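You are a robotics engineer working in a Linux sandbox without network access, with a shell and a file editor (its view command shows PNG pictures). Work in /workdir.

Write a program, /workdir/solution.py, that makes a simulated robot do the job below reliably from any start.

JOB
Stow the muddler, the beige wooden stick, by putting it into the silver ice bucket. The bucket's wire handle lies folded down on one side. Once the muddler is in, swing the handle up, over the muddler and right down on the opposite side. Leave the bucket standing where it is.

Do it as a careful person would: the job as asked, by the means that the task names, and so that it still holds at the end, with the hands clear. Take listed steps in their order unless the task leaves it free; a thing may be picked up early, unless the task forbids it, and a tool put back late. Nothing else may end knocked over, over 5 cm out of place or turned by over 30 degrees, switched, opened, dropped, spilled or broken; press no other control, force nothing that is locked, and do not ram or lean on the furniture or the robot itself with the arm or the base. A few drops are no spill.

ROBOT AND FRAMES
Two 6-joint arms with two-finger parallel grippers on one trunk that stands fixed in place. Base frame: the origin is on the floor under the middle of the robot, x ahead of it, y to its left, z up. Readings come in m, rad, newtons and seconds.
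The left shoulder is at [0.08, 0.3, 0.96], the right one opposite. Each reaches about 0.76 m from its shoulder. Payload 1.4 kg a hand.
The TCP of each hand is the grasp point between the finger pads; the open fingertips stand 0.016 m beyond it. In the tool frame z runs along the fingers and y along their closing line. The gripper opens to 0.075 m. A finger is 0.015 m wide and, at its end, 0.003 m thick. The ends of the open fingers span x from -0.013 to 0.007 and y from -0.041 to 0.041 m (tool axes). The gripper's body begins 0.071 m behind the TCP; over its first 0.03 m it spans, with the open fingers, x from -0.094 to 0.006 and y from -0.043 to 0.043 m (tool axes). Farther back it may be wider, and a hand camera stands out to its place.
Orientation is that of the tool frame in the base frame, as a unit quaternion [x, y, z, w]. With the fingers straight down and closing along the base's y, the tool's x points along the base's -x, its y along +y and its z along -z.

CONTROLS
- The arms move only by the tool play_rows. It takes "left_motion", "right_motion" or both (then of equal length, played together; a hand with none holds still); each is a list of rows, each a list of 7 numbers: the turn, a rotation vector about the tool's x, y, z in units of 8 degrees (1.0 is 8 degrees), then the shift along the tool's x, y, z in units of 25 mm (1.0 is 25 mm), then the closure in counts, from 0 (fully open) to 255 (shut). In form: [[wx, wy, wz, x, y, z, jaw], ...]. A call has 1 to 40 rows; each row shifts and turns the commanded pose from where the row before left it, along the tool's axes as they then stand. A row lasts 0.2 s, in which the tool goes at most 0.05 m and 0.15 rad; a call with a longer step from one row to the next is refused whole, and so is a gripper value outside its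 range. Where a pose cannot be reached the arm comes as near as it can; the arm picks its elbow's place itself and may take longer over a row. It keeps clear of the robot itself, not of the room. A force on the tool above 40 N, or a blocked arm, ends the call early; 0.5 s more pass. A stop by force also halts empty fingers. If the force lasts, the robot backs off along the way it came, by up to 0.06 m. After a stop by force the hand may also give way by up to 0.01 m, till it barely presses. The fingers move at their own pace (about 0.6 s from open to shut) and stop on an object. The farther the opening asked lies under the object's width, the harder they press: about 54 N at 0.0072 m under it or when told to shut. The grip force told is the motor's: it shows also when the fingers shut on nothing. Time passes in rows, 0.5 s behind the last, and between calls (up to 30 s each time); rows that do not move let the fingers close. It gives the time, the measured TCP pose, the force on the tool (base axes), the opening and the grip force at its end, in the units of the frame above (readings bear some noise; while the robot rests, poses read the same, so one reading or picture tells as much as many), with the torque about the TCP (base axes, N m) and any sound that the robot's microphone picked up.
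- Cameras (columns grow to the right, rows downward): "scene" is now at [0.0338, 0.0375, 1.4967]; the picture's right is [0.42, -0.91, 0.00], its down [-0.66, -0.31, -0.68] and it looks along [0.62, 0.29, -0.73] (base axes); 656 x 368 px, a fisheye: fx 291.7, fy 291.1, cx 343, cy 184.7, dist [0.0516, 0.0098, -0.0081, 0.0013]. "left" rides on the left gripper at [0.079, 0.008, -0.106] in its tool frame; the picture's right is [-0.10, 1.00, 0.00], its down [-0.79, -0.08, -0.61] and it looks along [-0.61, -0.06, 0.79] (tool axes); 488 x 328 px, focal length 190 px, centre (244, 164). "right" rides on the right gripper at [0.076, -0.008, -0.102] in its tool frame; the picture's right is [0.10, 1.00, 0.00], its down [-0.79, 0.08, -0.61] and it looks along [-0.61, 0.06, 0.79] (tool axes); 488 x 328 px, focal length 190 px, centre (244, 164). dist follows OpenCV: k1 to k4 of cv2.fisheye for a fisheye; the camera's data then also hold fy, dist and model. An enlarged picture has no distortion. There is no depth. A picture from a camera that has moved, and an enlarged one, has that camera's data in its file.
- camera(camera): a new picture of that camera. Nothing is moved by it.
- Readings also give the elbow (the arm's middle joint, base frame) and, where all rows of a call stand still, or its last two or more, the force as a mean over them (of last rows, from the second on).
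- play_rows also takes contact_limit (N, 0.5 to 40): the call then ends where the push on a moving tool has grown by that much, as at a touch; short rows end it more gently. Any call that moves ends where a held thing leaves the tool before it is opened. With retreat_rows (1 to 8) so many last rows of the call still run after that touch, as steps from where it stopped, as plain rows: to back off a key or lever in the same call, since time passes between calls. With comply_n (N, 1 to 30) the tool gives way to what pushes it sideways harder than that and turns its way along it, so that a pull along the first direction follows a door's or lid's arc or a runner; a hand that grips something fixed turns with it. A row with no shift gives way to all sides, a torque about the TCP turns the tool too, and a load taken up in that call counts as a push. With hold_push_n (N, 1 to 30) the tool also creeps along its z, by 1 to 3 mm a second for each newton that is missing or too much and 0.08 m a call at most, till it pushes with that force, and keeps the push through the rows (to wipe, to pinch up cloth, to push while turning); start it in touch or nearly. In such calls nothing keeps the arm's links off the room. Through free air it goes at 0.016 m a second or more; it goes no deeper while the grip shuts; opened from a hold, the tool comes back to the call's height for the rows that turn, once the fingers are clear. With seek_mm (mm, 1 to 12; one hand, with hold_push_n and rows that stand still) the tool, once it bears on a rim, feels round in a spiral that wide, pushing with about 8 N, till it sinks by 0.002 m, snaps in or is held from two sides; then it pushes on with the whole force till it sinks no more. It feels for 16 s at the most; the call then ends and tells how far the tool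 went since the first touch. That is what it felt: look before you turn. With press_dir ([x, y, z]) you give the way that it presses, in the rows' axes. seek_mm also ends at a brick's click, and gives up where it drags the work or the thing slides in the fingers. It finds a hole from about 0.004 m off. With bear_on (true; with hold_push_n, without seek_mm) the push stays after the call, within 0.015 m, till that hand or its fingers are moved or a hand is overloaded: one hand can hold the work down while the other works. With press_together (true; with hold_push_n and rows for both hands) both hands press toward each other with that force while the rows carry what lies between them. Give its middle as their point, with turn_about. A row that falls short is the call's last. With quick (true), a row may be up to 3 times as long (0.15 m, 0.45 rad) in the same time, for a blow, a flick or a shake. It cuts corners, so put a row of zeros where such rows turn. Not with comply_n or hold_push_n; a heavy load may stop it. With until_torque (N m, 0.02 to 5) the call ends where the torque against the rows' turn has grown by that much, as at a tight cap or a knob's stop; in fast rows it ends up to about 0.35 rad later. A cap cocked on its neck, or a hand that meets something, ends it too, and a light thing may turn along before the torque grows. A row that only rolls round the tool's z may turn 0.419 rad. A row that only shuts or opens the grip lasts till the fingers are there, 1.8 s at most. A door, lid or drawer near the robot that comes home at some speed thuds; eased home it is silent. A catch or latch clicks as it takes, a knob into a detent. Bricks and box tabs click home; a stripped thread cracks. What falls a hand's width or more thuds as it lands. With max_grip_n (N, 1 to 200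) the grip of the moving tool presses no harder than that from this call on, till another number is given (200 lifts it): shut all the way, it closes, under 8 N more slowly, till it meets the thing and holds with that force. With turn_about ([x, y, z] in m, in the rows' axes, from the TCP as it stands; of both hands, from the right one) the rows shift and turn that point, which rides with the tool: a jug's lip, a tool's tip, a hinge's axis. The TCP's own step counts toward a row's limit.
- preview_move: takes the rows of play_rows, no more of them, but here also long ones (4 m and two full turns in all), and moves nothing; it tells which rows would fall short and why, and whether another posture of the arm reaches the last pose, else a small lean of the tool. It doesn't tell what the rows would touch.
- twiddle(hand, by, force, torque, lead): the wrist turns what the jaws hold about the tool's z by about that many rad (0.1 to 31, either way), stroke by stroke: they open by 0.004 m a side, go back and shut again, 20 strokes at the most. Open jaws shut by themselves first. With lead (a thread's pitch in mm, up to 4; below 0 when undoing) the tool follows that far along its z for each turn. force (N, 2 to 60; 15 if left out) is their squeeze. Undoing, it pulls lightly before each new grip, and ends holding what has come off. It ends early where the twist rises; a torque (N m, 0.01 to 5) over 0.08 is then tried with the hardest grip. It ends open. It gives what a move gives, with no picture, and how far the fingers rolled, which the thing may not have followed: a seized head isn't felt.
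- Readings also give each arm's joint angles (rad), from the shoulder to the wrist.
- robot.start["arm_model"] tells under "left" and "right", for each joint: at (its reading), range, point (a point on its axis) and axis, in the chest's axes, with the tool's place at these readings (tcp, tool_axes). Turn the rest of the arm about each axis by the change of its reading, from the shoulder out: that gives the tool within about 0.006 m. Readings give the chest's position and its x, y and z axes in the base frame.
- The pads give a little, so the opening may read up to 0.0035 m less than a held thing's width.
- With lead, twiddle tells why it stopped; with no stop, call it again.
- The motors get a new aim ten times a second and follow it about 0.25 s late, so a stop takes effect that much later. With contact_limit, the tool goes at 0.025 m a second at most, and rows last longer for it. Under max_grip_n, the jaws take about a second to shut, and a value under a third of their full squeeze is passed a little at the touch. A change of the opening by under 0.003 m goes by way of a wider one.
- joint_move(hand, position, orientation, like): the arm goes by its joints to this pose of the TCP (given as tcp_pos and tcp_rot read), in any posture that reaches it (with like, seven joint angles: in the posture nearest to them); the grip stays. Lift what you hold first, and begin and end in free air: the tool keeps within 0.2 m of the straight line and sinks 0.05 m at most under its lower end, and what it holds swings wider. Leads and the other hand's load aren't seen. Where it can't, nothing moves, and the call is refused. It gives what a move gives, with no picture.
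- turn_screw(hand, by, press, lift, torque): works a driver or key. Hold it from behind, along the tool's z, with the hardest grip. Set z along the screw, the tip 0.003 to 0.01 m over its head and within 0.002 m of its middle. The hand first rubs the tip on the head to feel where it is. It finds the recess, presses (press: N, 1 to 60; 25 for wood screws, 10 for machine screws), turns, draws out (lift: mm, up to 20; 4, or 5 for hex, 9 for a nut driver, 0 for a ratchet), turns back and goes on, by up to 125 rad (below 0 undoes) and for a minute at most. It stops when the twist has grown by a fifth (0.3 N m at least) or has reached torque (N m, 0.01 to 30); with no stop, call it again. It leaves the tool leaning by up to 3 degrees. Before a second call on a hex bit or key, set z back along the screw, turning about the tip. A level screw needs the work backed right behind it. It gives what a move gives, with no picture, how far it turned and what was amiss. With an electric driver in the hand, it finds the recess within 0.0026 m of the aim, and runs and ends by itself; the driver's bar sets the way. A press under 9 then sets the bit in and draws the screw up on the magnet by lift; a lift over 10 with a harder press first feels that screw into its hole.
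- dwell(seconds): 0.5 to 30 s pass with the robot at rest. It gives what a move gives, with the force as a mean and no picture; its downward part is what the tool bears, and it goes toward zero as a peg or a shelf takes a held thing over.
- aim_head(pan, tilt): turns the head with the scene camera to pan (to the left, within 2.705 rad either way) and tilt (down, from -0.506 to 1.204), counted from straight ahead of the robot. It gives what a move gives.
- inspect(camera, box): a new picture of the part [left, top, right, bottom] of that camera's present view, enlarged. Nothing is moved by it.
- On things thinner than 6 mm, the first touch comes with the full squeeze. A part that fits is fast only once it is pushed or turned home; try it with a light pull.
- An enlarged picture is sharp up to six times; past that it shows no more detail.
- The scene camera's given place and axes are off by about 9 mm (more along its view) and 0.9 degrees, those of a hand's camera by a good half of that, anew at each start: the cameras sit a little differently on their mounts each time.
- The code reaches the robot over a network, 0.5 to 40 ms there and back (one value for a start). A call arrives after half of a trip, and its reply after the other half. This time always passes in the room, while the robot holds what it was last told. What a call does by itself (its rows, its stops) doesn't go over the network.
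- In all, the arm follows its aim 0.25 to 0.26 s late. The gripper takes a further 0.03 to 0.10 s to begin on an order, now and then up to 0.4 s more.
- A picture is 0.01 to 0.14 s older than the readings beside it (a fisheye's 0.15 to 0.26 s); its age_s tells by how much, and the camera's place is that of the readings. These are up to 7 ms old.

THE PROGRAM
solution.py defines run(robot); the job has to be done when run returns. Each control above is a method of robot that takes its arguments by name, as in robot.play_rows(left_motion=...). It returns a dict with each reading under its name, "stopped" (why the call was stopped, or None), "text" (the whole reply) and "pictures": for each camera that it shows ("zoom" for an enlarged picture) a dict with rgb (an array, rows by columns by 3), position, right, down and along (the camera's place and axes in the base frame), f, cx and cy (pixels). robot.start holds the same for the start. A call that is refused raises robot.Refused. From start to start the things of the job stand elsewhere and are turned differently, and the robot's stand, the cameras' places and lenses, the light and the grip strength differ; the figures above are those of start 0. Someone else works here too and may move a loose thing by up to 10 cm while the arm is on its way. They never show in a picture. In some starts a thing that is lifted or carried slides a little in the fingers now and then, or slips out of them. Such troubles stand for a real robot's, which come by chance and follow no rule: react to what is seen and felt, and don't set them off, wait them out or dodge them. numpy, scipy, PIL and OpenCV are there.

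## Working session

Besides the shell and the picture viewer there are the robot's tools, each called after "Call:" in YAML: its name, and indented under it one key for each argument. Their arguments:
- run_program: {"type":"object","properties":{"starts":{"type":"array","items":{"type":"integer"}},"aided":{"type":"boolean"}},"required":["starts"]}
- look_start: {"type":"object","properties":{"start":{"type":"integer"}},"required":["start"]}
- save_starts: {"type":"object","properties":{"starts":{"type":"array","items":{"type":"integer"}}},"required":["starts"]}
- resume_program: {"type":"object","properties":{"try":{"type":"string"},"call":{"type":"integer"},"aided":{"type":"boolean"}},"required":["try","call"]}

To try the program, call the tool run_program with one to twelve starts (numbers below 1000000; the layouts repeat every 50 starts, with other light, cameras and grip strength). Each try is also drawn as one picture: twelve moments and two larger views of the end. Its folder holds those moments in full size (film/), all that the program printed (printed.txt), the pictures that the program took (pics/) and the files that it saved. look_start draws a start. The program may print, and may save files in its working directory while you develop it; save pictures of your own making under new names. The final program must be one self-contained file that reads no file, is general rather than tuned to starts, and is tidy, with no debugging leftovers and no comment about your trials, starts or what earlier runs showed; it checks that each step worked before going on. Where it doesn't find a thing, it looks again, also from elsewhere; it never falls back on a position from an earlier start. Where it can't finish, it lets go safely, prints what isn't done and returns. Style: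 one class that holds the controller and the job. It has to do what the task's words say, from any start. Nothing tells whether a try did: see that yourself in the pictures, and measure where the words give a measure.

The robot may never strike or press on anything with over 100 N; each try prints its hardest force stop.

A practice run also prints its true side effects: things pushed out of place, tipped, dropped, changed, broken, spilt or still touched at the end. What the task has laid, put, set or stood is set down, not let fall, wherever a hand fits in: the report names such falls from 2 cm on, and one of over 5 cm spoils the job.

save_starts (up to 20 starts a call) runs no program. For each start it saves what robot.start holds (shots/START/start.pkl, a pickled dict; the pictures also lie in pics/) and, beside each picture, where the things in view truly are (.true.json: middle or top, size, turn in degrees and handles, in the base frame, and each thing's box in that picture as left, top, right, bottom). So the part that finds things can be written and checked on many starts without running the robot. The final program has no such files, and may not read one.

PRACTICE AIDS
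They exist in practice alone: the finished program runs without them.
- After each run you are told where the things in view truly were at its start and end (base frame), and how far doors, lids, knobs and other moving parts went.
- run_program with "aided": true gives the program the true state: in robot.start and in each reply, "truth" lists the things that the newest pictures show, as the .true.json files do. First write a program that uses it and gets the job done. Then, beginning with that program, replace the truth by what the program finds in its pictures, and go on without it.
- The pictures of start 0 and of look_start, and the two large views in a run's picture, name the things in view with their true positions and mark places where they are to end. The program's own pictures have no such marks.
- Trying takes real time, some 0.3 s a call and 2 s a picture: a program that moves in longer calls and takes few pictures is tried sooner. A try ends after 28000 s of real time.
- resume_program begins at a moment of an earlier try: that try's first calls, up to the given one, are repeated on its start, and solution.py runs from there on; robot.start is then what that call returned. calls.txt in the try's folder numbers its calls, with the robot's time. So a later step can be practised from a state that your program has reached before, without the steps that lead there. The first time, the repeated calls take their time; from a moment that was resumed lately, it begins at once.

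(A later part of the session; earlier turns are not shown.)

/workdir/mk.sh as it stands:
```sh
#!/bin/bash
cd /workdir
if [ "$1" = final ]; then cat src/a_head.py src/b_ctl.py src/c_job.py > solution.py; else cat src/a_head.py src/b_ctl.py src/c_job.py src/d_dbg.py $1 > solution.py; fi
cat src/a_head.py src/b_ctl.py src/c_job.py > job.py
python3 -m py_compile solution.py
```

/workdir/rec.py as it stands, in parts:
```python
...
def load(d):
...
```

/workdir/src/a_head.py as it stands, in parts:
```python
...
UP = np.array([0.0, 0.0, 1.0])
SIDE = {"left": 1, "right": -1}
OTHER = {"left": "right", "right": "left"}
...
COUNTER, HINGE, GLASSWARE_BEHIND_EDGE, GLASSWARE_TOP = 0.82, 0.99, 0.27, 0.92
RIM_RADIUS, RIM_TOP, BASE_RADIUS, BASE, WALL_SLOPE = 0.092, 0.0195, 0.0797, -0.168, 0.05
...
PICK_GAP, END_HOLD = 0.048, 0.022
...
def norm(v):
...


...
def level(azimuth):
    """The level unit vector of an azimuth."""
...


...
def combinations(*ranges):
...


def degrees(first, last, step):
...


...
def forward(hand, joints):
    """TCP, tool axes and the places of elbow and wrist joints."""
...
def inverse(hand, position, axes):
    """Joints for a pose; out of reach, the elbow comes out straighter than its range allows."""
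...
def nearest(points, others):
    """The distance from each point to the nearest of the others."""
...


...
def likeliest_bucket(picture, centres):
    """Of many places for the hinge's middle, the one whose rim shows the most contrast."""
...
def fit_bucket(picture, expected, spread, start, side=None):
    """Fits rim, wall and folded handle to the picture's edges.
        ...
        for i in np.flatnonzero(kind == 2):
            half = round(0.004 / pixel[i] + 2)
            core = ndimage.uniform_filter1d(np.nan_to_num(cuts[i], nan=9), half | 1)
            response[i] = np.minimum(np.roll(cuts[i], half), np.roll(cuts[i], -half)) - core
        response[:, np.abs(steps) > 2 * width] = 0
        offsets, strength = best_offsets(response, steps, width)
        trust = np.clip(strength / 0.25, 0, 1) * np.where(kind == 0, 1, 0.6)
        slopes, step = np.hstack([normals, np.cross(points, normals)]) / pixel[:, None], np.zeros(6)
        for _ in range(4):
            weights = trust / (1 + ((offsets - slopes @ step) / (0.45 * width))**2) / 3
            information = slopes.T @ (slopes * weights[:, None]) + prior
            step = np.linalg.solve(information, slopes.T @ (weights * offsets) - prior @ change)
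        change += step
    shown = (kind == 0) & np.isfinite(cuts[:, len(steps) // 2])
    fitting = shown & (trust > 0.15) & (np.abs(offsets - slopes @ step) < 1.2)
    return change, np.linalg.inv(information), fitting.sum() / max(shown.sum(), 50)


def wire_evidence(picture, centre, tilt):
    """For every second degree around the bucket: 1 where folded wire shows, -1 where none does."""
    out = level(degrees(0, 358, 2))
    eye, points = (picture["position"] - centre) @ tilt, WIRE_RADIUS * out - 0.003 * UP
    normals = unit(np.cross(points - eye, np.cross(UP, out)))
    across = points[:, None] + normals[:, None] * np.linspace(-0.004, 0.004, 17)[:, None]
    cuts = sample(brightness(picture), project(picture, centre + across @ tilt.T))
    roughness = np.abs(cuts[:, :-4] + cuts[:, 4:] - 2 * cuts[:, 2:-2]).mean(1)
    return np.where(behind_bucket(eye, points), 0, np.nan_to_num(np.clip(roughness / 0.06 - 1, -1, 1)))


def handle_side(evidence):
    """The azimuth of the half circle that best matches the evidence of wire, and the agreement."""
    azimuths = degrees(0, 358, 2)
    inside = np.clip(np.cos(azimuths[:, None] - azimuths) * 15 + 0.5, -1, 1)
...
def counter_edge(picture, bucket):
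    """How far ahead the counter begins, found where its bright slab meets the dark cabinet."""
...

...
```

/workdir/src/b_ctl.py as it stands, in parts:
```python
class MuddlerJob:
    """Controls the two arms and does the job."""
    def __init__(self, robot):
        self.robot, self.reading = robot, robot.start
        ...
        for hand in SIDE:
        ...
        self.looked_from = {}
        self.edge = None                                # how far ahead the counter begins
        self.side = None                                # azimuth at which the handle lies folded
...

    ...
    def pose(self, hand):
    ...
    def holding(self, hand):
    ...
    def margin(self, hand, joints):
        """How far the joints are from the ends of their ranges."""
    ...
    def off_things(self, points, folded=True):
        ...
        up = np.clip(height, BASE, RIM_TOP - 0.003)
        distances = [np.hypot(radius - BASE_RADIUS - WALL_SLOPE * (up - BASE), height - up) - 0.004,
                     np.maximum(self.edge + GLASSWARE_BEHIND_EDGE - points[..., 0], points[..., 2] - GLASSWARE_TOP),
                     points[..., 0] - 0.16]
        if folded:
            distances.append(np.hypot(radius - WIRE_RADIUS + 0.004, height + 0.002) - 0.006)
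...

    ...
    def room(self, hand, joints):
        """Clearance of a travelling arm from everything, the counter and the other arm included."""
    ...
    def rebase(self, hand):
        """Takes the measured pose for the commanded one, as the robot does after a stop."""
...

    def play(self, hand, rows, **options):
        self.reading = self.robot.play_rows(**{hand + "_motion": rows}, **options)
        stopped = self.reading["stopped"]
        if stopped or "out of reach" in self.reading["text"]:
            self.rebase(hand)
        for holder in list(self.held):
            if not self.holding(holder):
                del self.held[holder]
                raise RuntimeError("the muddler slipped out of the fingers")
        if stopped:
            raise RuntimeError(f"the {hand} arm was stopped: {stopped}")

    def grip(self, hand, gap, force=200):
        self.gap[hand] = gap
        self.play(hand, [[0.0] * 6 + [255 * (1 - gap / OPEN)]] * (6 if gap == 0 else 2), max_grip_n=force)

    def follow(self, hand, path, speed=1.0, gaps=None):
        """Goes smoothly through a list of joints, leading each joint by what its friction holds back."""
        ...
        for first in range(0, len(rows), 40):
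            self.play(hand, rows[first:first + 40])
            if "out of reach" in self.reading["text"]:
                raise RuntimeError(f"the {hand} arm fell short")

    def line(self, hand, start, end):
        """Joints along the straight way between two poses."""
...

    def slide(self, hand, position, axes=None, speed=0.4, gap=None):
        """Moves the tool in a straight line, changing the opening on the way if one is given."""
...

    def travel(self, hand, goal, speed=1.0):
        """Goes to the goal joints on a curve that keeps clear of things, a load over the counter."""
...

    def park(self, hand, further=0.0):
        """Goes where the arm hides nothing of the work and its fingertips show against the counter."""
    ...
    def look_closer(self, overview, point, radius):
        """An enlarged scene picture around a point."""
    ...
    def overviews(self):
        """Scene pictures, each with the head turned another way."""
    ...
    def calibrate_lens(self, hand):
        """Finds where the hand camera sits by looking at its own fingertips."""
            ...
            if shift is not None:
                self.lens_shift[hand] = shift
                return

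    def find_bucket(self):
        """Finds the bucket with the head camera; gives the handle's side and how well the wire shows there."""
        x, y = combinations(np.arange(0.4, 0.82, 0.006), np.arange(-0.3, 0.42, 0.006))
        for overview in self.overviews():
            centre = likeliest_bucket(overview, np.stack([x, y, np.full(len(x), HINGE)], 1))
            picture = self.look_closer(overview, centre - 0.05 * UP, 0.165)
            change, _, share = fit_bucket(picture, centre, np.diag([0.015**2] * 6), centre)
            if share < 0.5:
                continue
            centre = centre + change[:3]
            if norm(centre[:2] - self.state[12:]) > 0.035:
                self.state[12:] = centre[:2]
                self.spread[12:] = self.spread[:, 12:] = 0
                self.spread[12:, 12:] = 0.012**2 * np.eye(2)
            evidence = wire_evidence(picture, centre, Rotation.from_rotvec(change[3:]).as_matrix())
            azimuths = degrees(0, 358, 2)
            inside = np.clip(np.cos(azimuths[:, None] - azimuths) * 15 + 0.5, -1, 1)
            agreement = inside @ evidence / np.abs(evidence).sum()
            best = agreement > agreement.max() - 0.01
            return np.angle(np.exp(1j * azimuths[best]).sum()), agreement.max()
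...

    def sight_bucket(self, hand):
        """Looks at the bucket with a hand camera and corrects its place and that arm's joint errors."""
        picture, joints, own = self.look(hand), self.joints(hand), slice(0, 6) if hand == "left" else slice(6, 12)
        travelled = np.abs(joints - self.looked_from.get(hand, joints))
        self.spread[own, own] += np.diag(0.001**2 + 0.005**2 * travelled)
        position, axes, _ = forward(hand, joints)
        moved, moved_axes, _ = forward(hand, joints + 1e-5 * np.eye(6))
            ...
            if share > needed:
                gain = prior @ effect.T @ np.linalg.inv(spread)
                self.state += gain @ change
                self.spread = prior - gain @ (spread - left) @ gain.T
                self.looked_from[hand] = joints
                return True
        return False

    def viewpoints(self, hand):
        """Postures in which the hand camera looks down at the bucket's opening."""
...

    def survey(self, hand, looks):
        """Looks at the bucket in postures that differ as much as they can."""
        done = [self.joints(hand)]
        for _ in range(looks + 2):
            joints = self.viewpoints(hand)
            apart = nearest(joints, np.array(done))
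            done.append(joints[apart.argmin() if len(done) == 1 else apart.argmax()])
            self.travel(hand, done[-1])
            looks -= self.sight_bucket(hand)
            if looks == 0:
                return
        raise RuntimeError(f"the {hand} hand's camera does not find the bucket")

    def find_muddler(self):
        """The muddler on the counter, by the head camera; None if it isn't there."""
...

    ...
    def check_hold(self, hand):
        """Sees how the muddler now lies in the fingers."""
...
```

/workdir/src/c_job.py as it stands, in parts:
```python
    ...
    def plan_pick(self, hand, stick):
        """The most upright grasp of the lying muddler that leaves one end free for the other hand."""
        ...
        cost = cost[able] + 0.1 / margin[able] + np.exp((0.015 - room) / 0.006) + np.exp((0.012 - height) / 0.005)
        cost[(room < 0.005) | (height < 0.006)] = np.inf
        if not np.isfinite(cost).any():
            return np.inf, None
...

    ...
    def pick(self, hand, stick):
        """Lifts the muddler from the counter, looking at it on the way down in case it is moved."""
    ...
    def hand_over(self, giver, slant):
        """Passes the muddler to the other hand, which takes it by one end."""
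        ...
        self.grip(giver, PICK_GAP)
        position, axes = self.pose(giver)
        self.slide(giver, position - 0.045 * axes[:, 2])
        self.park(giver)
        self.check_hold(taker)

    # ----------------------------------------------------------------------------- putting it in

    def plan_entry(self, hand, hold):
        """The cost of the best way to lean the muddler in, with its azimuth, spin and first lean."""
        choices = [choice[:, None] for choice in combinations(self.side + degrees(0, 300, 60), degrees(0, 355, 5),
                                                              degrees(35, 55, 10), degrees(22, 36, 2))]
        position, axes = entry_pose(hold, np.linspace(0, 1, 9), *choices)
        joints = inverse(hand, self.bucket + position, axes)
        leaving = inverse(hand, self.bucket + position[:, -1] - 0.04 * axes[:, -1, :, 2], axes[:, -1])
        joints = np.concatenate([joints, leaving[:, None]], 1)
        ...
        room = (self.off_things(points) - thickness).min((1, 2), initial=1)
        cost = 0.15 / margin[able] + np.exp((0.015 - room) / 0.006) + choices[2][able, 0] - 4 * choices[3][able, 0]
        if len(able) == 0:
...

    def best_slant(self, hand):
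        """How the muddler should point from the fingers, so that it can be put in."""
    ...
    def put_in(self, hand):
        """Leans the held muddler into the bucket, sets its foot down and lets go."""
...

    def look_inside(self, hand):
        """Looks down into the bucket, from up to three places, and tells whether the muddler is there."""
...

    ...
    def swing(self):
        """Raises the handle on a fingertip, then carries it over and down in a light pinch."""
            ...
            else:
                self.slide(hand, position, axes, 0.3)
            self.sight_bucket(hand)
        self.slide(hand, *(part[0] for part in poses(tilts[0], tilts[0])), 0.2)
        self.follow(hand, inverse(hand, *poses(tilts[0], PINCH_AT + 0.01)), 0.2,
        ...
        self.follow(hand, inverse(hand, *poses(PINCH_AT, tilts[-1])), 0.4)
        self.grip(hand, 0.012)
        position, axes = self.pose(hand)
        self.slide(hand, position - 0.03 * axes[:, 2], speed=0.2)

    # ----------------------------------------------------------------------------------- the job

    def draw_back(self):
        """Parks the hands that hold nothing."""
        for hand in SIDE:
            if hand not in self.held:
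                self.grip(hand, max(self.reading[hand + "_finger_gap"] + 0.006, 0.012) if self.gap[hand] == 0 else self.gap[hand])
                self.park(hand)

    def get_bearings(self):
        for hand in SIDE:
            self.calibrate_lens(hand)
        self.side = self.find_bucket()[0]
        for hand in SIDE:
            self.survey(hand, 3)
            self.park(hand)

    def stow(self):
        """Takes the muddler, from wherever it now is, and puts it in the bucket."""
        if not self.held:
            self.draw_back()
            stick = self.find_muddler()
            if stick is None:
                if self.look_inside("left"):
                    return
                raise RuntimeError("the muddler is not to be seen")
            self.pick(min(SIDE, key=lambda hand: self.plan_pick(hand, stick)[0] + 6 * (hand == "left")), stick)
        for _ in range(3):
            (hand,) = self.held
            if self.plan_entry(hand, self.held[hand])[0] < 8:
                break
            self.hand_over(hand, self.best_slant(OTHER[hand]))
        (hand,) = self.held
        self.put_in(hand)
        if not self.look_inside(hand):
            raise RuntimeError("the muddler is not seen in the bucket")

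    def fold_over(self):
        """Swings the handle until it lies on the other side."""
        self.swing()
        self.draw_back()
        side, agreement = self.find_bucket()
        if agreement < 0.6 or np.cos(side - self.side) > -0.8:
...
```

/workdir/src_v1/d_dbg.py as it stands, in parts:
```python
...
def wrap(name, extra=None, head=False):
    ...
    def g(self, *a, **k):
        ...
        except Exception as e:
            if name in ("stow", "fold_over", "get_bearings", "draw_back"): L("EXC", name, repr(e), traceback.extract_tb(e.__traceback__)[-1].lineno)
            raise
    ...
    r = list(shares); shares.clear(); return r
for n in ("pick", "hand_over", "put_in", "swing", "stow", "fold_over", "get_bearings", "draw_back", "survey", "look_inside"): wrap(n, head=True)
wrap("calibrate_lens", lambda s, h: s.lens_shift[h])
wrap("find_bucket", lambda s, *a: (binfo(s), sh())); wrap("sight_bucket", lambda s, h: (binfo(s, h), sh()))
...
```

```bash
cd /workdir && python3 - <<'E'
def sub(f,a,b,n=1):
    s=open(f).read(); assert s.count(a)>=1,(f,a); assert n!=1 or s.count(a)==1,(f,a,s.count(a)); open(f,'w').write(s.replace(a,b))
def between(f,a,b,new):
    s=open(f).read(); i=s.index(a); j=s.index(b,i) if b else len(s); open(f,'w').write(s[:i]+new+s[j:])
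A,B,C='src/a_head.py','src/b_ctl.py','src/c_job.py'
between(B,'    def play(self','    def grip(','''    def play(self, hand, rows, **options):
        """Plays rows; raises if the muddler is lost or the arm is stopped by anything but an awaited touch."""
        self.reading = self.robot.play_rows(**{hand + "_motion": rows}, **options)
        stopped, short = self.reading["stopped"], "out of reach" in self.reading["text"]
        if stopped or short:
            self.rebase(hand)
        for holder in list(self.held):
            if not self.holding(holder):
                del self.held[holder]
                raise RuntimeError("the muddler slipped out of the fingers")
        if short or stopped and "contact_limit" not in options:
            raise RuntimeError(f"the {hand} arm did not get there: {stopped or 'out of reach'}")

''')
sub(B,'def follow(self, hand, path, speed=1.0, gaps=None):','def follow(self, hand, path, speed=1.0, gaps=None, **options):')
sub(B,'''            self.play(hand, rows[first:first + 40])
            if "out of reach" in self.reading["text"]:
                raise RuntimeError(f"the {hand} arm fell short")
''','''            self.play(hand, rows[first:first + 40], **options)
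            if self.reading["stopped"]:
                break
''')
between(B,'    def line(self','    def travel(','''    def slide(self, hand, position, axes=None, speed=0.4, gap=None, **options):
        """Moves the tool in a straight line, changing the opening on the way if one is given."""
        start, start_axes, _ = forward(hand, self.aim[hand] + self.bias[hand])
        share = np.linspace(0, 1, 13)[1:, None]
        turn = np.zeros(3) if axes is None else Rotation.from_matrix(start_axes.T @ axes).as_rotvec()
        axes = start_axes @ Rotation.from_rotvec(share * turn).as_matrix()
        path = inverse(hand, start + share * (position - start), axes)
        if self.margin(hand, path).min() < -0.1:
            raise RuntimeError(f"the {hand} arm cannot reach")
        gaps = None if gap is None else self.gap[hand] + share[:, 0] * (gap - self.gap[hand])
        self.follow(hand, path, speed, gaps, **options)

    def back_off(self, hand, distance, speed=0.4):
        """Draws the hand back along its fingers, as far as the arm allows."""
        position, axes = self.pose(hand)
        path = inverse(hand, position - np.linspace(0, distance, 13)[:, None] * axes[:, 2], axes)
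        self.follow(hand, path[self.margin(hand, path) > -0.1], speed)

''')
between(B,'    def find_bucket(self','    def sight_bucket(','''    def find_bucket(self):
        """Finds the bucket and the counter's edge with the head camera; gives the evidence of folded wire."""
        x, y = combinations(np.arange(0.4, 0.82, 0.006), np.arange(-0.3, 0.42, 0.006))
        for overview in self.overviews():
            centre = likeliest_bucket(overview, np.stack([x, y, np.full(len(x), HINGE)], 1))
            picture = self.look_closer(overview, centre - 0.05 * UP, 0.165)
            change, _, share = fit_bucket(picture, centre, np.diag([0.015**2] * 6), centre)
            if share < 0.5:
                continue
            centre = centre + change[:3]
            if norm(centre[:2] - self.state[12:]) > 0.045:
                self.state[12:] = centre[:2]
                self.spread[12:] = self.spread[:, 12:] = 0
                self.spread[12:, 12:] = 0.012**2 * np.eye(2)
            self.edge = self.edge or counter_edge(overview, centre)
            return wire_evidence(picture, centre, change[3:])
        raise RuntimeError("the ice bucket is not to be seen")

''')
sub(A,'''def wire_evidence(picture, centre, tilt):
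    """For every second degree around the bucket: 1 where folded wire shows, -1 where none does."""
    out = level(degrees(0, 358, 2))
''','''def wire_evidence(picture, centre, turn):
    """For every second degree around the bucket: 1 where folded wire shows, -1 where none does."""
    out, tilt = level(degrees(0, 358, 2)), Rotation.from_rotvec(turn).as_matrix()
''')
sub(B,'''        """Looks at the bucket with a hand camera and corrects its place and that arm's joint errors."""
''','''        """Looks at the bucket with a hand camera and corrects its place and that arm's joint errors.

        Gives the evidence of folded wire, or None if the bucket isn't recognised.
        """
''')
sub(B,'''                gain = prior @ effect.T @ np.linalg.inv(spread)
''','''                evidence = wire_evidence(picture, self.bucket + change[:3], change[3:])
                gain = prior @ effect.T @ np.linalg.inv(spread)
''')
sub(B,'''                return True
        return False
''','''                return evidence
        return None

    def check_bucket(self, hand):
        """Makes sure, close to the bucket, that it stands where it is expected."""
        expected = self.bucket
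        if self.sight_bucket(hand) is None or norm(self.bucket - expected) > 0.02:
            raise RuntimeError("the bucket is not where it was")
''')
between(B,'    def survey(self','    def find_muddler(','''    def survey(self, hand, looks):
        """Looks at the bucket in postures that differ as much as they can; gives the evidence of wire."""
        done, evidence = [self.joints(hand)], []
        for _ in range(looks + 2):
            joints = self.viewpoints(hand)
            apart = nearest(joints, np.array(done))
            done.append(joints[apart.argmin() if len(done) == 1 else apart.argmax()])
            self.travel(hand, done[-1])
            evidence += [seen for seen in [self.sight_bucket(hand)] if seen is not None]
            if len(evidence) == looks:
                return sum(evidence)
        raise RuntimeError(f"the {hand} hand's camera does not find the bucket")

''')
sub(B,'''                self.lens_shift[hand] = shift
                return
''','''                self.lens_shift[hand] = shift
                return
''')
sub(B,'''        self.edge = None                                # how far ahead the counter begins''','''        self.edge = None                                # how far ahead the counter begins''')
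sub(B,'''        distances = [np.hypot(radius - BASE_RADIUS - WALL_SLOPE * (up - BASE), height - up) - 0.004,
                     np.maximum(self.edge + GLASSWARE_BEHIND_EDGE - points[..., 0], points[..., 2] - GLASSWARE_TOP),
                     points[..., 0] - 0.16]
''','''        glassware = (self.edge or np.inf) + GLASSWARE_BEHIND_EDGE
        distances = [np.hypot(radius - BASE_RADIUS - WALL_SLOPE * (up - BASE), height - up) - 0.004,
                     np.maximum(glassware - points[..., 0], points[..., 2] - GLASSWARE_TOP), points[..., 0] - 0.16]
''')
# job
sub(C,'''        cost[(room < 0.005) | (height < 0.006)] = np.inf
''','''        cost += self.random.uniform(0, 2 * self.setbacks, len(cost))
        cost[(room < 0.005) | (height < 0.006)] = np.inf
''')
sub(C,'''        position, axes = self.pose(giver)
        self.slide(giver, position - 0.045 * axes[:, 2])
''','''        self.back_off(giver, 0.045)
''')
between(C,'''        for _ in range(4):
            cost, plan = self.plan_entry''','    def look_inside(','''        for _ in range(4):
            cost, plan = self.plan_entry(hand, self.held[hand])
            if cost > 20:
                raise RuntimeError("no way to lean the muddler into the bucket")
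            self.travel(hand, path(0, 0)[0], 0.7)
            bucket, axis = self.bucket, self.held[hand][1]
            self.check_hold(hand)
            if self.sight_bucket(hand) is None:
                self.survey(hand, 1)
            elif norm(self.bucket - bucket) < 0.015 and norm(self.held[hand][1] - axis) < 0.1:
                break
        else:
            raise RuntimeError("the bucket or the muddler will not keep its place")
        self.follow(hand, path(0, 0.35), 0.4)
        self.check_hold(hand)
        self.sight_bucket(hand)
        self.follow(hand, path(0.35, 0.75), 0.3)
        self.check_hold(hand)
        self.sight_bucket(hand)
        self.follow(hand, path(0.75, 1), 0.2, contact_limit=6)
        self.let_go(hand)
        self.back_off(hand, 0.04)

''')
sub(C,'''    # ----------------------------------------------------------------------------- putting it in

''','''    # ----------------------------------------------------------------------------- putting it in

    def let_go(self, hand):
        """Opens the fingers a little at first, so that the muddler settles between them."""
        del self.held[hand]
        self.grip(hand, self.reading[hand + "_finger_gap"] + 0.006)
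        self.grip(hand, PICK_GAP)

''')
sub(C,'''        self.grip(hand, 0.012)
        position, axes = self.pose(hand)
        self.slide(hand, position - 0.03 * axes[:, 2], speed=0.2)
''','''        self.grip(hand, 0.012)
        self.back_off(hand, 0.03, 0.2)
''')
sub(C,'''                self.slide(hand, position, axes, 0.3)
            self.sight_bucket(hand)
''','''                self.slide(hand, position, axes, 0.3)
            self.check_bucket(hand)
''')
between(C,'    def draw_back(',None,'''    def draw_back(self):
        """Opens the hands that hold nothing, backs them off whatever is near, and parks them."""
        for hand in SIDE:
            if hand not in self.held:
                if self.gap[hand] == 0:
                    self.grip(hand, self.reading[hand + "_finger_gap"] + 0.012)
                if self.room(hand, self.joints(hand)) < 0.005:
                    self.back_off(hand, 0.04)
                self.park(hand)

    def get_bearings(self):
        """Finds the bucket and the side on which its handle lies, with all three cameras."""
        evidence = self.find_bucket()
        self.side = handle_side(evidence)[0]
        for hand in SIDE:
            evidence += self.survey(hand, 3)
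            self.park(hand)
        self.side = handle_side(evidence)[0]

    def prepare(self):
        for hand in SIDE:
            self.calibrate_lens(hand)
        self.get_bearings()

    def stow(self):
        """Takes the muddler, from wherever it now is, and puts it in the bucket."""
        if not self.held:
            stick = self.find_muddler()
            if stick is None:
                if self.look_inside("left"):
                    return
                raise RuntimeError("the muddler is not to be seen")
            self.pick(min(SIDE, key=lambda hand: self.plan_pick(hand, stick)[0] + 6 * (hand == "left")), stick)
        for _ in range(3):
            (hand,) = self.held
            if self.plan_entry(hand, self.held[hand])[0] < 8:
                break
            self.hand_over(hand, self.best_slant(OTHER[hand]))
        (hand,) = self.held
        self.put_in(hand)
        if not self.look_inside(hand):
            raise RuntimeError("the muddler is not seen in the bucket")

    def handle_at(self, side, tolerance):
        """Whether the head camera shows the handle folded down on that side."""
        self.draw_back()
        seen, agreement = handle_side(self.find_bucket())
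        return agreement > 0.6 and np.cos(seen - side) > np.cos(tolerance)

    def fold_over(self):
        """Swings the handle over, unless a second look shows that it lies there already."""
        if self.goal_side is not None or not self.handle_at(self.side, 0.2):
            self.get_bearings()
        if self.goal_side is None:
            self.goal_side = self.side + np.pi
        if np.cos(self.side - self.goal_side) < 0.8:
            self.swing()
            if not self.handle_at(self.goal_side, 0.5):
                raise RuntimeError("the handle does not lie on the other side")

    def attempt(self, step, tries):
        """Does a step, starting it afresh after each setback."""
        self.setbacks = 0
        while True:
            try:
                if self.setbacks:
                    self.draw_back()
                return step()
            except (RuntimeError, self.robot.Refused):
                self.setbacks += 1
                for hand in SIDE:
                    self.rebase(hand)
                if self.setbacks == tries:
                    raise

    def run(self):
        self.attempt(self.prepare, 3)
        self.attempt(self.stow, 10)
        self.attempt(self.fold_over, 5)


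def run(robot):
    MuddlerJob(robot).run()
''')
D='src/d_dbg.py'
sub(D,'"stow", "fold_over", "get_bearings", "draw_back"): L','"stow", "fold_over", "prepare", "draw_back"): L')
sub(D,'"get_bearings", "draw_back", "survey"','"prepare", "get_bearings", "draw_back", "survey"')
sub(D,'''wrap("calibrate_lens"''','''wrap("handle_at"); wrap("let_go", lambda s, h: (s.reading["stopped"], s.pose(h)[0]))
wrap("calibrate_lens"''')
sub('brief.py','sight_bucket #\\d+ False|','')
E
./mk.sh; timeout 550 python3 -W ignore off.py 0 2 8 11 13 25 26 31 34 35 | cut -c1-200
```

```text
0 [0.579 0.13 ] pick 0.4 -1 -0.02 [-75.  -5.] slant 15 -0.3 [340.   0.  35.  22.] (array([ 0.616, -0.298,  0.979]), np.True_) swing 2.3 ('left', -15, 1, -68) [0.3 1.5 3.6 0.9]
2 [0.495 0.022] pick 0.2 1 -0.02 [-60.   0.] slant 15 -0.3 [318.   0.  45.  22.] (array([ 0.581, -0.102,  1.071]), np.True_) swing 2.6 ('left', 15, -1, -68) [0.  1.7 3.4 0.4]
8 [0.606 0.161] pick 0.5 -1 -0.02 [-70.  10.] slant 20 0.0 [10.  0. 45. 22.] (array([ 0.643, -0.19 ,  0.984]), np.True_) swing 1.8 ('left', 0, 1, -68) [0.1 1.3 3.1 0.9]
11 [0.588 0.141] pick 0.6 -1 -0.02 [-50.   0.] slant 15 -0.2 [354.   0.  35.  22.] (array([ 0.59 , -0.116,  1.088]), np.True_) swing 2.0 ('left', 0, 1, -68) [0.  1.3 3.4 0.9]
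13 [0.615 0.057] pick 2.6 1 -0.02 [85. 30.] slant 25 0.3 [340.   0.  35.  22.] (array([ 0.634, -0.192,  0.974]), np.True_) swing 2.1 ('left', 0, 1, -68) [0.  1.1 3.1 0.8]
25 [0.639 0.148] pick 2.1 -1 -0.02 [-65. -25.] slant 30 1.1 [316.   0.  35.  22.] (array([ 0.611, -0.218,  0.947]), np.True_) swing 4.6 ('left', -30, 1, -68) [0.  1.4 3.2 0.5]
26 [0.635 0.019] pick 0.4 1 -0.02 [-50.   0.] slant 35 2.7 [ 3.  0. 35. 22.] (array([ 0.648, -0.179,  1.068]), np.True_) swing 2.3 ('left', 0, -1, -68) [0.  1.1 3.  0.7]
31 [0.652 0.087] pick 3.4 1 -0.04 [-50. -30.] slant 30 1.1 [332.   0.  35.  22.] (array([ 0.668, -0.092,  1.083]), np.True_) swing 12.0 ('right', -45, 1, -68) [0.  1.  3.1 0.1]
34 [0.64  0.205] pick 2.2 -1 -0.06 [-50.  20.] slant 25 0.3 [12.  0. 35. 22.] (array([ 0.638, -0.253,  0.909]), np.True_) swing 1.8 ('left', 0, 1, -68) [0.  1.1 2.3 0.8]
35 [0.626 0.175] pick 1.3 1 -0.04 [-50. -15.] slant 25 0.5 [318.   0.  45.  22.] (array([ 0.653, -0.153,  0.982]), np.True_) swing 1.9 ('left', 0, 1, -68) [0.  1.4 3.1 0.8]
```

Call:
run_program:
  starts: [4,8,9,10,11,12]
  aided: true

```text
start 4: the program ran to its end; ended at 234 s after 104 calls; force stops 0; side effects: muddler was dropped, not set down; muddler was let fall 5 cm into its place; picture: runs/020_start4/film.png
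truly, at the start (base frame, m): muddler middle [0.553, -0.268, 0.834], turned -47.0 degrees; ice bucket middle [0.57, 0.088, 0.915], turned -90.0 degrees; ice bucket handle middle [0.506, 0.089, 0.987], turned to 93.0 degrees (shut 93.0, open -93.0); jigger middle [0.78, -0.235, 0.864], turned -90.0 degrees; garnish dish middle [0.795, 0.33, 0.835], turned -88.0 degrees; tumbler middle [0.795, -0.35, 0.866], turned -90.0 degrees; top tool unit drawer middle [0.73, -0.122, 0.692], slid to 0.0 (shut 0.0, open 0.475); bar spoon middle [0.755, -0.052, 0.824], turned -88.0 degrees; tumbler middle [0.807, -0.47, 0.866], turned -90.0 degrees
truly, at the end (base frame, m): muddler middle [0.576, 0.089, 0.901], turned 170.0 degrees; ice bucket middle [0.579, 0.088, 0.915], turned -90.0 degrees; ice bucket handle middle [0.643, 0.089, 0.987], turned to -93.0 degrees (shut 93.0, open -93.0); ice cube middle [0.615, 0.123, 0.836], turned 35.0 degrees; shot glass middle [0.785, 0.53, 0.85], turned -90.0 degrees; tumbler middle [0.795, -0.35, 0.866], turned -90.0 degrees; ice cube middle [0.581, 0.088, 0.836], turned -84.0 degrees; cocktail cherry middle [0.779, 0.298, 0.833], turned 60.0 degrees; tumbler middle [0.807, -0.47, 0.866], turned -90.0 degrees; garnish dish middle [0.795, 0.33, 0.835], turned -88.0 degrees; cocktail cherry middle [0.811, 0.332, 0.833], turned 10.0 degrees; tumbler middle [0.795, -0.59, 0.866], turned -90.0 degrees; shot glass middle [0.785, 0.61, 0.85], turned -90.0 degrees; jigger middle [0.78, -0.235, 0.864], turned -90.0 degrees; ice cube middle [0.561, 0.044, 0.836], turned -77.0 degrees; cocktail cherry middle [0.811, 0.264, 0.833], turned 110.0 degrees
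truly, parts that move: ice bucket handle turns from 93 (shut) to -93 (open) degrees: 93 at the start, -93 to 93 on the way, -93 at the end; top tool unit drawer slides from 0 (shut) to 475 (open) mm: 0 at the start, 0 to 0 on the way, 0 at the end; second tool unit drawer slides from 0 (shut) to 475 (open) mm: 0 at the start, 0 to 0 on the way, 0 at the end

start 8: the program ran to its end; ended at 275 s after 112 calls; force stops 0; side effects: muddler was let fall 4 cm into its place; picture: runs/020_start8/film.png
truly, at the start (base frame, m): muddler middle [0.581, -0.199, 0.834], turned -68.0 degrees; ice bucket middle [0.606, 0.161, 0.915], turned -80.0 degrees; ice bucket handle middle [0.543, 0.151, 0.987], turned to 93.0 degrees (shut 93.0, open -93.0); jigger middle [0.83, -0.235, 0.864], turned -90.0 degrees
truly, at the end (base frame, m): muddler middle [0.61, 0.157, 0.902], turned 177.0 degrees; ice bucket middle [0.612, 0.162, 0.915], turned -79.0 degrees; ice bucket handle middle [0.675, 0.176, 0.987], turned to -93.0 degrees (shut 93.0, open -93.0); ice cube middle [0.614, 0.163, 0.836], turned -72.0 degrees; ice cube middle [0.582, 0.134, 0.836], turned -132.0 degrees; ice cube middle [0.612, 0.115, 0.836], turned -70.0 degrees; ice cube middle [0.648, 0.117, 0.836], turned -26.0 degrees; cocktail cherry middle [0.829, 0.366, 0.833], turned -40.0 degrees; shot glass middle [0.835, 0.53, 0.85], turned -90.0 degrees; tumbler middle [0.845, -0.35, 0.866], turned -90.0 degrees; tumbler middle [0.857, -0.47, 0.866], turned -90.0 degrees; garnish dish middle [0.845, 0.33, 0.835], turned -88.0 degrees; cocktail cherry middle [0.861, 0.4, 0.833], turned -90.0 degrees
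truly, parts that move: ice bucket handle turns from 93 (shut) to -93 (open) degrees: 93 at the start, -93 to 93 on the way, -93 at the end; top tool unit drawer slides from 0 (shut) to 475 (open) mm: 0 at the start, 0 to 0 on the way, 0 at the end; second tool unit drawer slides from 0 (shut) to 475 (open) mm: 0 at the start, 0 to 0 on the way, 0 at the end

start 9: the program ran to its end; ended at 243 s after 109 calls; force stops 0; side effects: muddler was dropped, not set down; muddler was let fall 6 cm into its place; picture: runs/020_start9/film.png
truly, at the start (base frame, m): muddler middle [0.559, -0.264, 0.834], turned -110.0 degrees; ice bucket middle [0.584, 0.076, 0.915], turned -45.0 degrees; ice bucket handle middle [0.538, 0.031, 0.987], turned to 93.0 degrees (shut 93.0, open -93.0); jigger middle [0.78, -0.235, 0.864], turned -90.0 degrees; tumbler middle [0.795, -0.35, 0.866], turned -90.0 degrees; garnish dish middle [0.795, 0.33, 0.835], turned -88.0 degrees; top tool unit drawer middle [0.73, -0.122, 0.692], slid to 0.0 (shut 0.0, open 0.475); bar spoon middle [0.755, -0.043, 0.824], turned -88.0 degrees; tumbler middle [0.807, -0.47, 0.866], turned -90.0 degrees
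truly, at the end (base frame, m): muddler middle [0.58, 0.081, 0.904], turned -20.0 degrees; ice bucket middle [0.586, 0.079, 0.915], turned -45.0 degrees; ice bucket handle middle [0.63, 0.125, 0.987], turned to -93.0 degrees (shut 93.0, open -93.0); shot glass middle [0.785, 0.53, 0.85], turned -90.0 degrees; tumbler middle [0.795, -0.35, 0.866], turned -90.0 degrees; tumbler middle [0.807, -0.47, 0.866], turned -90.0 degrees; cocktail cherry middle [0.779, 0.298, 0.833], turned 60.0 degrees; garnish dish middle [0.795, 0.33, 0.835], turned -88.0 degrees; cocktail cherry middle [0.811, 0.4, 0.833], turned -90.0 degrees; jigger middle [0.78, -0.235, 0.864], turned -90.0 degrees; cocktail cherry middle [0.811, 0.332, 0.833], turned 10.0 degrees; shot glass middle [0.785, 0.61, 0.85], turned -90.0 degrees; tumbler middle [0.795, -0.59, 0.866], turned -90.0 degrees; cocktail cherry middle [0.811, 0.264, 0.833], turned 110.0 degrees
truly, parts that move: ice bucket handle turns from 93 (shut) to -93 (open) degrees: 93 at the start, -93 to 93 on the way, -93 at the end; top tool unit drawer slides from 0 (shut) to 475 (open) mm: 0 at the start, 0 to 0 on the way, 0 at the end; second tool unit drawer slides from 0 (shut) to 475 (open) mm: 0 at the start, 0 to 0 on the way, 0 at the end

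start 10: the program ran to its end; ended at 271 s after 133 calls; force stops 0; side effects: muddler was dropped, not set down; muddler was let fall 6 cm into its place; picture: runs/020_start10/film.png
truly, at the start (base frame, m): muddler middle [0.589, -0.2, 0.834], turned 7.0 degrees; ice bucket middle [0.581, 0.099, 0.915], turned -44.0 degrees; ice bucket handle middle [0.536, 0.054, 0.987], turned to 93.0 degrees (shut 93.0, open -93.0); jigger middle [0.78, -0.335, 0.864], turned -90.0 degrees; top tool unit drawer middle [0.73, -0.222, 0.692], slid to 0.0 (shut 0.0, open 0.475); garnish dish middle [0.795, 0.23, 0.835], turned -88.0 degrees; shot glass middle [0.785, 0.43, 0.85], turned -90.0 degrees; tumbler middle [0.795, -0.45, 0.866], turned -90.0 degrees; bar spoon middle [0.755, -0.033, 0.824], turned -88.0 degrees; shot glass middle [0.785, 0.51, 0.85], turned -90.0 degrees
truly, at the end (base frame, m): muddler middle [0.585, 0.101, 0.902], turned 171.0 degrees; ice bucket middle [0.588, 0.104, 0.915], turned -44.0 degrees; ice bucket handle middle [0.632, 0.151, 0.987], turned to -93.0 degrees (shut 93.0, open -93.0); jigger middle [0.78, -0.335, 0.864], turned -90.0 degrees; tumbler middle [0.795, -0.45, 0.866], turned -90.0 degrees; shot glass middle [0.785, 0.43, 0.85], turned -90.0 degrees; shot glass middle [0.785, 0.51, 0.85], turned -90.0 degrees; ice cube middle [0.647, 0.121, 0.836], turned 16.0 degrees; tumbler middle [0.807, -0.57, 0.866], turned -90.0 degrees; cocktail cherry middle [0.779, 0.266, 0.833], turned -40.0 degrees; cocktail cherry middle [0.811, 0.3, 0.833], turned -90.0 degrees; round tray middle [0.665, 0.78, 0.832], turned -90.0 degrees
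truly, parts that move: ice bucket handle turns from 93 (shut) to -93 (open) degrees: 93 at the start, -93 to 93 on the way, -93 at the end; top tool unit drawer slides from 0 (shut) to 475 (open) mm: 0 at the start, 0 to 0 on the way, 0 at the end; second tool unit drawer slides from 0 (shut) to 475 (open) mm: 0 at the start, 0 to 0 on the way, 0 at the end; third tool unit drawer slides from 0 (shut) to 475 (open) mm: 0 at the start, 0 to 0 on the way, 0 at the end

start 11: the program ran to its end; ended at 282 s after 123 calls; force stops 0; side effects: muddler was let fall 5 cm into its place; picture: runs/020_start11/film.png
truly, at the start (base frame, m): muddler middle [0.689, -0.199, 0.834], turned 2.0 degrees; ice bucket middle [0.588, 0.141, 0.915], turned -96.0 degrees; ice bucket handle middle [0.525, 0.149, 0.987], turned to 93.0 degrees (shut 93.0, open -93.0); jigger middle [0.78, -0.285, 0.864], turned -90.0 degrees; garnish dish middle [0.795, 0.28, 0.835], turned -88.0 degrees; top tool unit drawer middle [0.73, -0.172, 0.692], slid to 0.0 (shut 0.0, open 0.475); tumbler middle [0.795, -0.4, 0.866], turned -90.0 degrees
truly, at the end (base frame, m): muddler middle [0.59, 0.134, 0.901], turned 179.0 degrees; ice bucket middle [0.594, 0.141, 0.915], turned -96.0 degrees; ice bucket handle middle [0.657, 0.135, 0.987], turned to -93.0 degrees (shut 93.0, open -93.0); ice cube middle [0.555, 0.123, 0.836], turned -149.0 degrees; ice cube middle [0.595, 0.141, 0.836], turned -89.0 degrees; ice cube middle [0.643, 0.167, 0.836], turned 18.0 degrees; shot glass middle [0.785, 0.48, 0.85], turned -90.0 degrees; cocktail cherry middle [0.779, 0.316, 0.833], turned -40.0 degrees; ice cube middle [0.59, 0.098, 0.836], turned -89.0 degrees; tumbler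 middle [0.795, -0.4, 0.866], turned -90.0 degrees; shot glass middle [0.785, 0.56, 0.85], turned -90.0 degrees; ice cube middle [0.622, 0.101, 0.836], turned -28.0 degrees; cocktail cherry middle [0.811, 0.35, 0.833], turned -90.0 degrees; jigger middle [0.78, -0.285, 0.864], turned -90.0 degrees; garnish dish middle [0.795, 0.28, 0.835], turned -88.0 degrees; tumbler middle [0.807, -0.52, 0.866], turned -90.0 degrees
truly, parts that move: ice bucket handle turns from 93 (shut) to -93 (open) degrees: 93 at the start, -93 to 93 on the way, -93 at the end; top tool unit drawer slides from 0 (shut) to 475 (open) mm: 0 at the start, 0 to 0 on the way, 0 at the end; second tool unit drawer slides from 0 (shut) to 475 (open) mm: 0 at the start, 0 to 0 on the way, 0 at the end

start 12: the program ran to its end; ended at 262 s after 115 calls; force stops 0; side effects: muddler was dropped, not set down; muddler was let fall 6 cm into its place; picture: runs/020_start12/film.png
truly, at the start (base frame, m): muddler middle [0.602, -0.274, 0.834], turned 1.0 degrees; ice bucket middle [0.613, 0.081, 0.915], turned -100.0 degrees; ice bucket handle middle [0.55, 0.093, 0.987], turned to 93.0 degrees (shut 93.0, open -93.0); jigger middle [0.78, -0.285, 0.864], turned -90.0 degrees; garnish dish middle [0.795, 0.28, 0.835], turned -88.0 degrees; bar spoon middle [0.755, -0.096, 0.824], turned -88.0 degrees; top tool unit drawer middle [0.73, -0.172, 0.692], slid to 0.0 (shut 0.0, open 0.475); tumbler middle [0.795, -0.4, 0.866], turned -90.0 degrees; shot glass middle [0.785, 0.48, 0.85], turned -90.0 degrees
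truly, at the end (base frame, m): muddler middle [0.622, 0.081, 0.902], turned 159.0 degrees; ice bucket middle [0.624, 0.08, 0.915], turned -101.0 degrees; ice bucket handle middle [0.687, 0.07, 0.987], turned to -93.0 degrees (shut 93.0, open -93.0); shot glass middle [0.785, 0.48, 0.85], turned -90.0 degrees; tumbler middle [0.795, -0.4, 0.866], turned -90.0 degrees; jigger middle [0.78, -0.285, 0.864], turned -90.0 degrees; cocktail cherry middle [0.779, 0.316, 0.833], turned -40.0 degrees; shot glass middle [0.785, 0.56, 0.85], turned -90.0 degrees; tumbler middle [0.807, -0.52, 0.866], turned -90.0 degrees; cocktail cherry middle [0.779, 0.248, 0.833], turned 60.0 degrees; garnish dish middle [0.795, 0.28, 0.835], turned -88.0 degrees; ice cube middle [0.582, 0.067, 0.836], turned -154.0 degrees; ice cube middle [0.623, 0.081, 0.836], turned -94.0 degrees; cocktail cherry middle [0.811, 0.282, 0.833], turned 10.0 degrees; tumbler middle [0.795, -0.64, 0.866], turned -90.0 degrees
truly, parts that move: ice bucket handle turns from 93 (shut) to -93 (open) degrees: 93 at the start, -93 to 93 on the way, -93 at the end; top tool unit drawer slides from 0 (shut) to 475 (open) mm: 0 at the start, 0 to 0 on the way, 0 at the end; second tool unit drawer slides from 0 (shut) to 475 (open) mm: 0 at the start, 0 to 0 on the way, 0 at the end
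```

```bash
cd /workdir && for s in 4 8 9 10; do echo == $s; awk '/> put_in/,/< put_in/' runs/020_start$s/log.txt | grep -E "follow|let_go|!!|plan_entry" | tail -6 | cut -c1-250; done
```

```text
== 4
     . follow left #58 [0.492 0.091 1.125] err [-0.9  0.7 -3.9] F [3.3, -3.2, 3.4] gap 0.0243
     . follow left #61 [0.552 0.092 1.046] err [-2.   0.6 -1.9] F [-5.5, 2.8, -3.1] gap 0.0243
     !! 64 play_rows stopped in row 3 (left hand): the force on the tool changed by as much as was asked; the commanded pose now lies on the row's line, as far along as the tool got []
     . follow left #64 [0.549 0.093 1.043] err [0. 0. 0.] F [0.4, 0.1, 1.4] gap 0.0243
     - let_go #66 None (None, array([0.5495, 0.0924, 1.0428])) 0.0s
     . follow left #67 [0.52  0.092 1.07 ] err [ 1.5  0.3 -5.9] F [1.9, -0.6, -0.4] gap 0.0483
== 8
     . follow left #67 [0.504 0.147 1.114] err [-1.3 -0.8 -4.1] F [-3.7, 1.2, -3.2] gap 0.0251
     . follow left #70 [0.571 0.162 1.042] err [-4.3  1.  -4.2] F [-4.5, 0.8, -2.9] gap 0.0251
     !! 73 play_rows stopped in row 4 (left hand): the force on the tool changed by as much as was asked; the commanded pose now lies on the row's line, as far along as the tool got []
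     . follow left #73 [0.566 0.163 1.036] err [0. 0. 0.] F [0.1, -0.3, 0.5] gap 0.0251
     - let_go #75 None (None, array([0.5664, 0.1626, 1.0356])) 0.0s
     . follow left #76 [0.537 0.156 1.062] err [ 1.4 -0.4 -4. ] F [0.4, 0.8, -0.5] gap 0.0478
== 9
     . follow left #61 [0.495 0.096 1.13 ] err [-1.7  1.2 -7.1] F [-7.0, 2.8, -7.8] gap 0.0203
     . follow left #64 [0.557 0.08  1.044] err [-1.9  0.7 -2.3] F [-5.3, 3.1, -2.5] gap 0.0203
     !! 67 play_rows stopped in row 2 (left hand): the force on the tool changed by as much as was asked; the commanded pose now lies on the row's line, as far along as the tool got []
     . follow left #67 [0.554 0.082 1.041] err [0. 0. 0.] F [-5.3, 3.5, -4.4] gap 0.0203
     - let_go #69 None (None, array([0.5564, 0.0816, 1.0416])) 0.0s
     . follow left #70 [0.529 0.089 1.07 ] err [ 3.9 -0.2 -2.7] F [5.7, -1.5, 3.4] gap 0.0486
== 10
     . follow left #86 [0.505 0.11  1.125] err [ -2.3   2.2 -11.4] F [-3.7, 1.1, -3.1] gap 0.0241
     . follow left #89 [0.558 0.095 1.051] err [-3.7  1.2 -6.7] F [-3.7, 1.1, -1.7] gap 0.0241
     !! 92 play_rows stopped in row 2 (left hand): the force on the tool changed by as much as was asked; the commanded pose now lies on the row's line, as far along as the tool got []
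     . follow left #92 [0.555 0.097 1.042] err [0. 0. 0.] F [-5.9, 2.6, -3.4] gap 0.0241
     - let_go #94 None (None, array([0.5553, 0.0967, 1.0432])) 0.0s
     . follow left #95 [0.528 0.105 1.072] err [ 2.   0.4 -1.7] F [8.5, -3.8, 5.0] gap 0.0481
```

```bash
cd /workdir && python3 - <<'E'
def sub(f,a,b,n=1):
    s=open(f).read(); assert s.count(a)>=1,(f,a); assert n!=1 or s.count(a)==1,(f,a,s.count(a)); open(f,'w').write(s.replace(a,b))
C='src/c_job.py'
sub(C,"self.follow(hand, path(0.75, 1), 0.2, contact_limit=6)","self.follow(hand, path(0.75, 1), 0.15)")
sub(C,"- 4 * choices[3][able, 0]","- 10 * (choices[3][able, 0] - 0.25)")
E
./mk.sh; cat > lagfit.py <<'E'
from job import *
import pickle,glob
np.set_printoptions(precision=1,suppress=True,linewidth=200)
M=[dict(m,run=f) for f in sorted(glob.glob('runs/02*/moves.pkl')) for m in pickle.load(open(f,'rb'))]
print(len(M))
aim=np.array([m['aim'] for m in M]); lead=np.array([m['lead'] for m in M]); read=np.array([m['read'] for m in M]); before=np.array([m['before'] for m in M]); sp=np.array([m['speed'] for m in M])
res=(aim+lead-read)*1000   # command - read
ok=np.abs(lead).sum(1)>0
for j in range(6):
    for d in (1,-1):
        for name,s in (('slow',sp<0.45),('fast',sp>=0.45)):
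            k=ok&(np.sign(lead[:,j])==d)&s&(np.abs(aim-before)[:,j]>0.03)
            print(j,d,name,k.sum(),np.percentile(res[k,j],[5,25,50,75,95]))
E
python3 lagfit.py
```

```text
263
0 1 slow 21 [-3.2  0.8  2.1  4.1  5.9]
0 1 fast 57 [-2.   1.3  3.   4.2  5.7]
0 -1 slow 15 [-8.7 -7.6 -5.  -3.8 -2.8]
0 -1 fast 64 [-8.9 -5.6 -3.8 -1.9 -0.6]
1 1 slow 54 [ 3.3  7.3 11.5 14.6 25.9]
1 1 fast 51 [-3.8  6.2  9.9 15.8 24.4]
1 -1 slow 26 [-25.2 -18.9 -11.7  -9.1   0.6]
1 -1 fast 70 [-20.6 -13.9 -11.4  -8.2   0.3]
2 1 slow 47 [-12.6  -3.8   7.8  16.   30.5]
2 1 fast 54 [-11.   -2.8   2.5   6.7  12.6]
2 -1 slow 42 [-32.7 -21.3 -12.4  -6.6   6.9]
2 -1 fast 66 [-28.8 -14.6  -8.3  -0.3  12.5]
3 1 slow 26 [-6.2  9.4 17.4 22.5 31.7]
3 1 fast 59 [-12.7  -2.7   3.6  11.4  26.8]
3 -1 slow 54 [-27.4 -17.3  -9.4  -2.3  12.1]
3 -1 fast 61 [-14.6  -9.4  -2.8   5.5  18.5]
4 1 slow 16 [ 4.7  8.  10.1 12.7 15.1]
4 1 fast 64 [-0.3  3.4  6.4  8.9 13.1]
4 -1 slow 16 [-7.6 -5.4 -3.9 -0.8  3. ]
4 -1 fast 56 [-12.1  -7.5  -4.9  -1.7   4.3]
5 1 slow 15 [-2.4  0.5  2.3 10.7 13.9]
5 1 fast 51 [-3.5  2.7  5.7  8.5 12.2]
5 -1 slow 9 [-13.1 -12.7  -9.2  -5.1   2.2]
5 -1 fast 67 [-11.1  -8.5  -5.4  -3.2   0.9]
```

```bash
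cd /workdir && cat >> lagfit.py <<'E'
def grav(hand,q):
    def U(q):
        p,ax,(e,pt,y)=forward(hand,q); return np.stack([e[...,2],pt[...,2],y[...,2],(p-0.08*ax[...,2]-0.03*ax[...,0])[...,2]],-1)
    return (U(q+1e-5*np.eye(6))-U(q))/1e-5   # 6x4
G=np.array([grav(m['hand'],m['aim']) for m in M]); sg=np.sign(lead); hand=np.array([m['hand']=='left' for m in M]); runs=np.array([m['run'] for m in M])
tau=G@np.array([1.2,1.0,0.5,0.9])*9.81
for j in range(6):
    k=ok&(np.abs(aim-before)[:,j]>0.03)
    for name,X in (('const',[sg[:,j]]),('grav',[sg[:,j],tau[:,j],sg[:,j]*np.abs(tau[:,j]),np.ones(len(sg))]),('grav+slow',[sg[:,j],tau[:,j],sg[:,j]*np.abs(tau[:,j]),np.ones(len(sg)),sg[:,j]*(sp<0.45)])):
        X=np.array(X).T; c=np.linalg.lstsq(X[k],res[k,j],rcond=None)[0]; e=res[:,j]-X@c
        print(j,name,c,'rms %.1f'%e[k].std(), 'per-run', np.array([e[k&hand&(runs==r)].mean() for r in np.unique(runs)]),np.array([(e*sg[:,j])[k&hand&(runs==r)].mean() for r in np.unique(runs)]))
E
python3 lagfit.py | tail -18
```

```text
0 const [3.5] rms 2.8 per-run [-1.1 -1.5 -3.1 -0.5  0.3 -1.2] [ 0.8 -1.7  1.4  0.1  0.3  0.1]
0 grav [ 3.5e+00 -2.9e+09 -2.9e+09 -1.0e+00] rms 2.8 per-run [-0.  -0.5 -2.1  0.5  1.4 -0.2] [ 0.9 -1.7  1.4  0.3  0.5  0.1]
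0 grav+slow [ 3.4e+00 -2.8e+09 -2.8e+09 -1.0e+00  2.8e-01] rms 2.8 per-run [-0.1 -0.5 -2.1  0.5  1.3 -0.2] [ 0.9 -1.7  1.3  0.3  0.5  0.1]
1 const [11.4] rms 7.5 per-run [ 0.1  3.8 -6.5 -0.9 -4.4  0.8] [ 0.6 -2.3 -1.9 -0.8 -1.5  0.3]
1 grav [ 0.8 -0.4  1.  -4.8] rms 7.3 per-run [ 0.1  4.4 -5.4 -0.5 -4.   1.2] [ 0.6 -1.3 -0.7 -0.2 -1.1  1. ]
1 grav+slow [ 1.2 -0.4  0.9 -5.7  1. ] rms 7.3 per-run [ 0.1  4.4 -5.3 -0.6 -4.   1.2] [ 0.6 -1.4 -0.8 -0.3 -1.2  1. ]
2 const [7.4] rms 12.2 per-run [-9.6 -8.8  6.5 -2.9  0.2 -8.7] [-0.4 -1.2 -3.6 -0.6  0.6  0.1]
2 grav [-0.1  4.4  1.2 26.6] rms 12.1 per-run [-6.9 -5.6 10.1  0.   3.6 -5.9] [-0.6 -1.5 -3.7 -0.6  0.5 -0.2]
2 grav+slow [21.1  2.8 -2.4 15.4  6.1] rms 11.8 per-run [-6.7 -5.5 10.4  0.1  3.9 -5.6] [-1.1 -1.5 -3.7 -1.1  0.8  0.2]
3 const [6.3] rms 12.3 per-run [ 7.2  6.4 -0.3  2.1 -0.7  8.8] [-2.2 -1.  -1.7 -2.2 -1.4 -3.5]
3 grav [ 2.9 -1.6  4.1  0.6] rms 12.2 per-run [ 5.6  5.2 -1.5  0.5 -2.5  7.1] [-2.3 -1.2 -1.8 -2.2 -2.3 -3.5]
3 grav+slow [2.4 0.  1.1 2.3 8.2] rms 11.6 per-run [ 5.5  5.7 -1.   0.9 -1.9  7. ] [-2.4 -1.2 -1.4 -2.2 -2.2 -2.3]
4 const [5.7] rms 4.8 per-run [1.7 3.1 3.5 1.9 0.3 3.2] [ 0.8 -1.9  0.4  2.  -0.5 -1.9]
4 grav [ 4.3 -3.2 10.6  1.3] rms 4.6 per-run [-0.3  1.2  1.7  0.5 -1.3  1.5] [ 0.3 -1.9  0.8  1.9 -0.8 -1.3]
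4 grav+slow [ 4.2 -1.   8.4  1.3  0.9] rms 4.6 per-run [-0.3  1.3  1.7  0.4 -1.2  1.6] [ 0.2 -1.9  0.7  1.9 -0.7 -1.3]
5 const [5.6] rms 5.0 per-run [-3.3  2.4  1.7 -0.8  1.9  0.4] [-0.9  2.  -2.8 -0.9 -0.1 -0.3]
5 grav [ 5.2  2.5  6.6 -0.2] rms 4.9 per-run [-3.2  2.6  1.8 -0.6  2.1  0.8] [-0.9  2.  -2.8 -0.9 -0.1 -0.3]
5 grav+slow [ 5.2  2.6  5.8 -0.2  0.2] rms 4.9 per-run [-3.2  2.6  1.8 -0.6  2.1  0.8] [-0.9  1.9 -2.8 -0.9 -0.1 -0.2]
```

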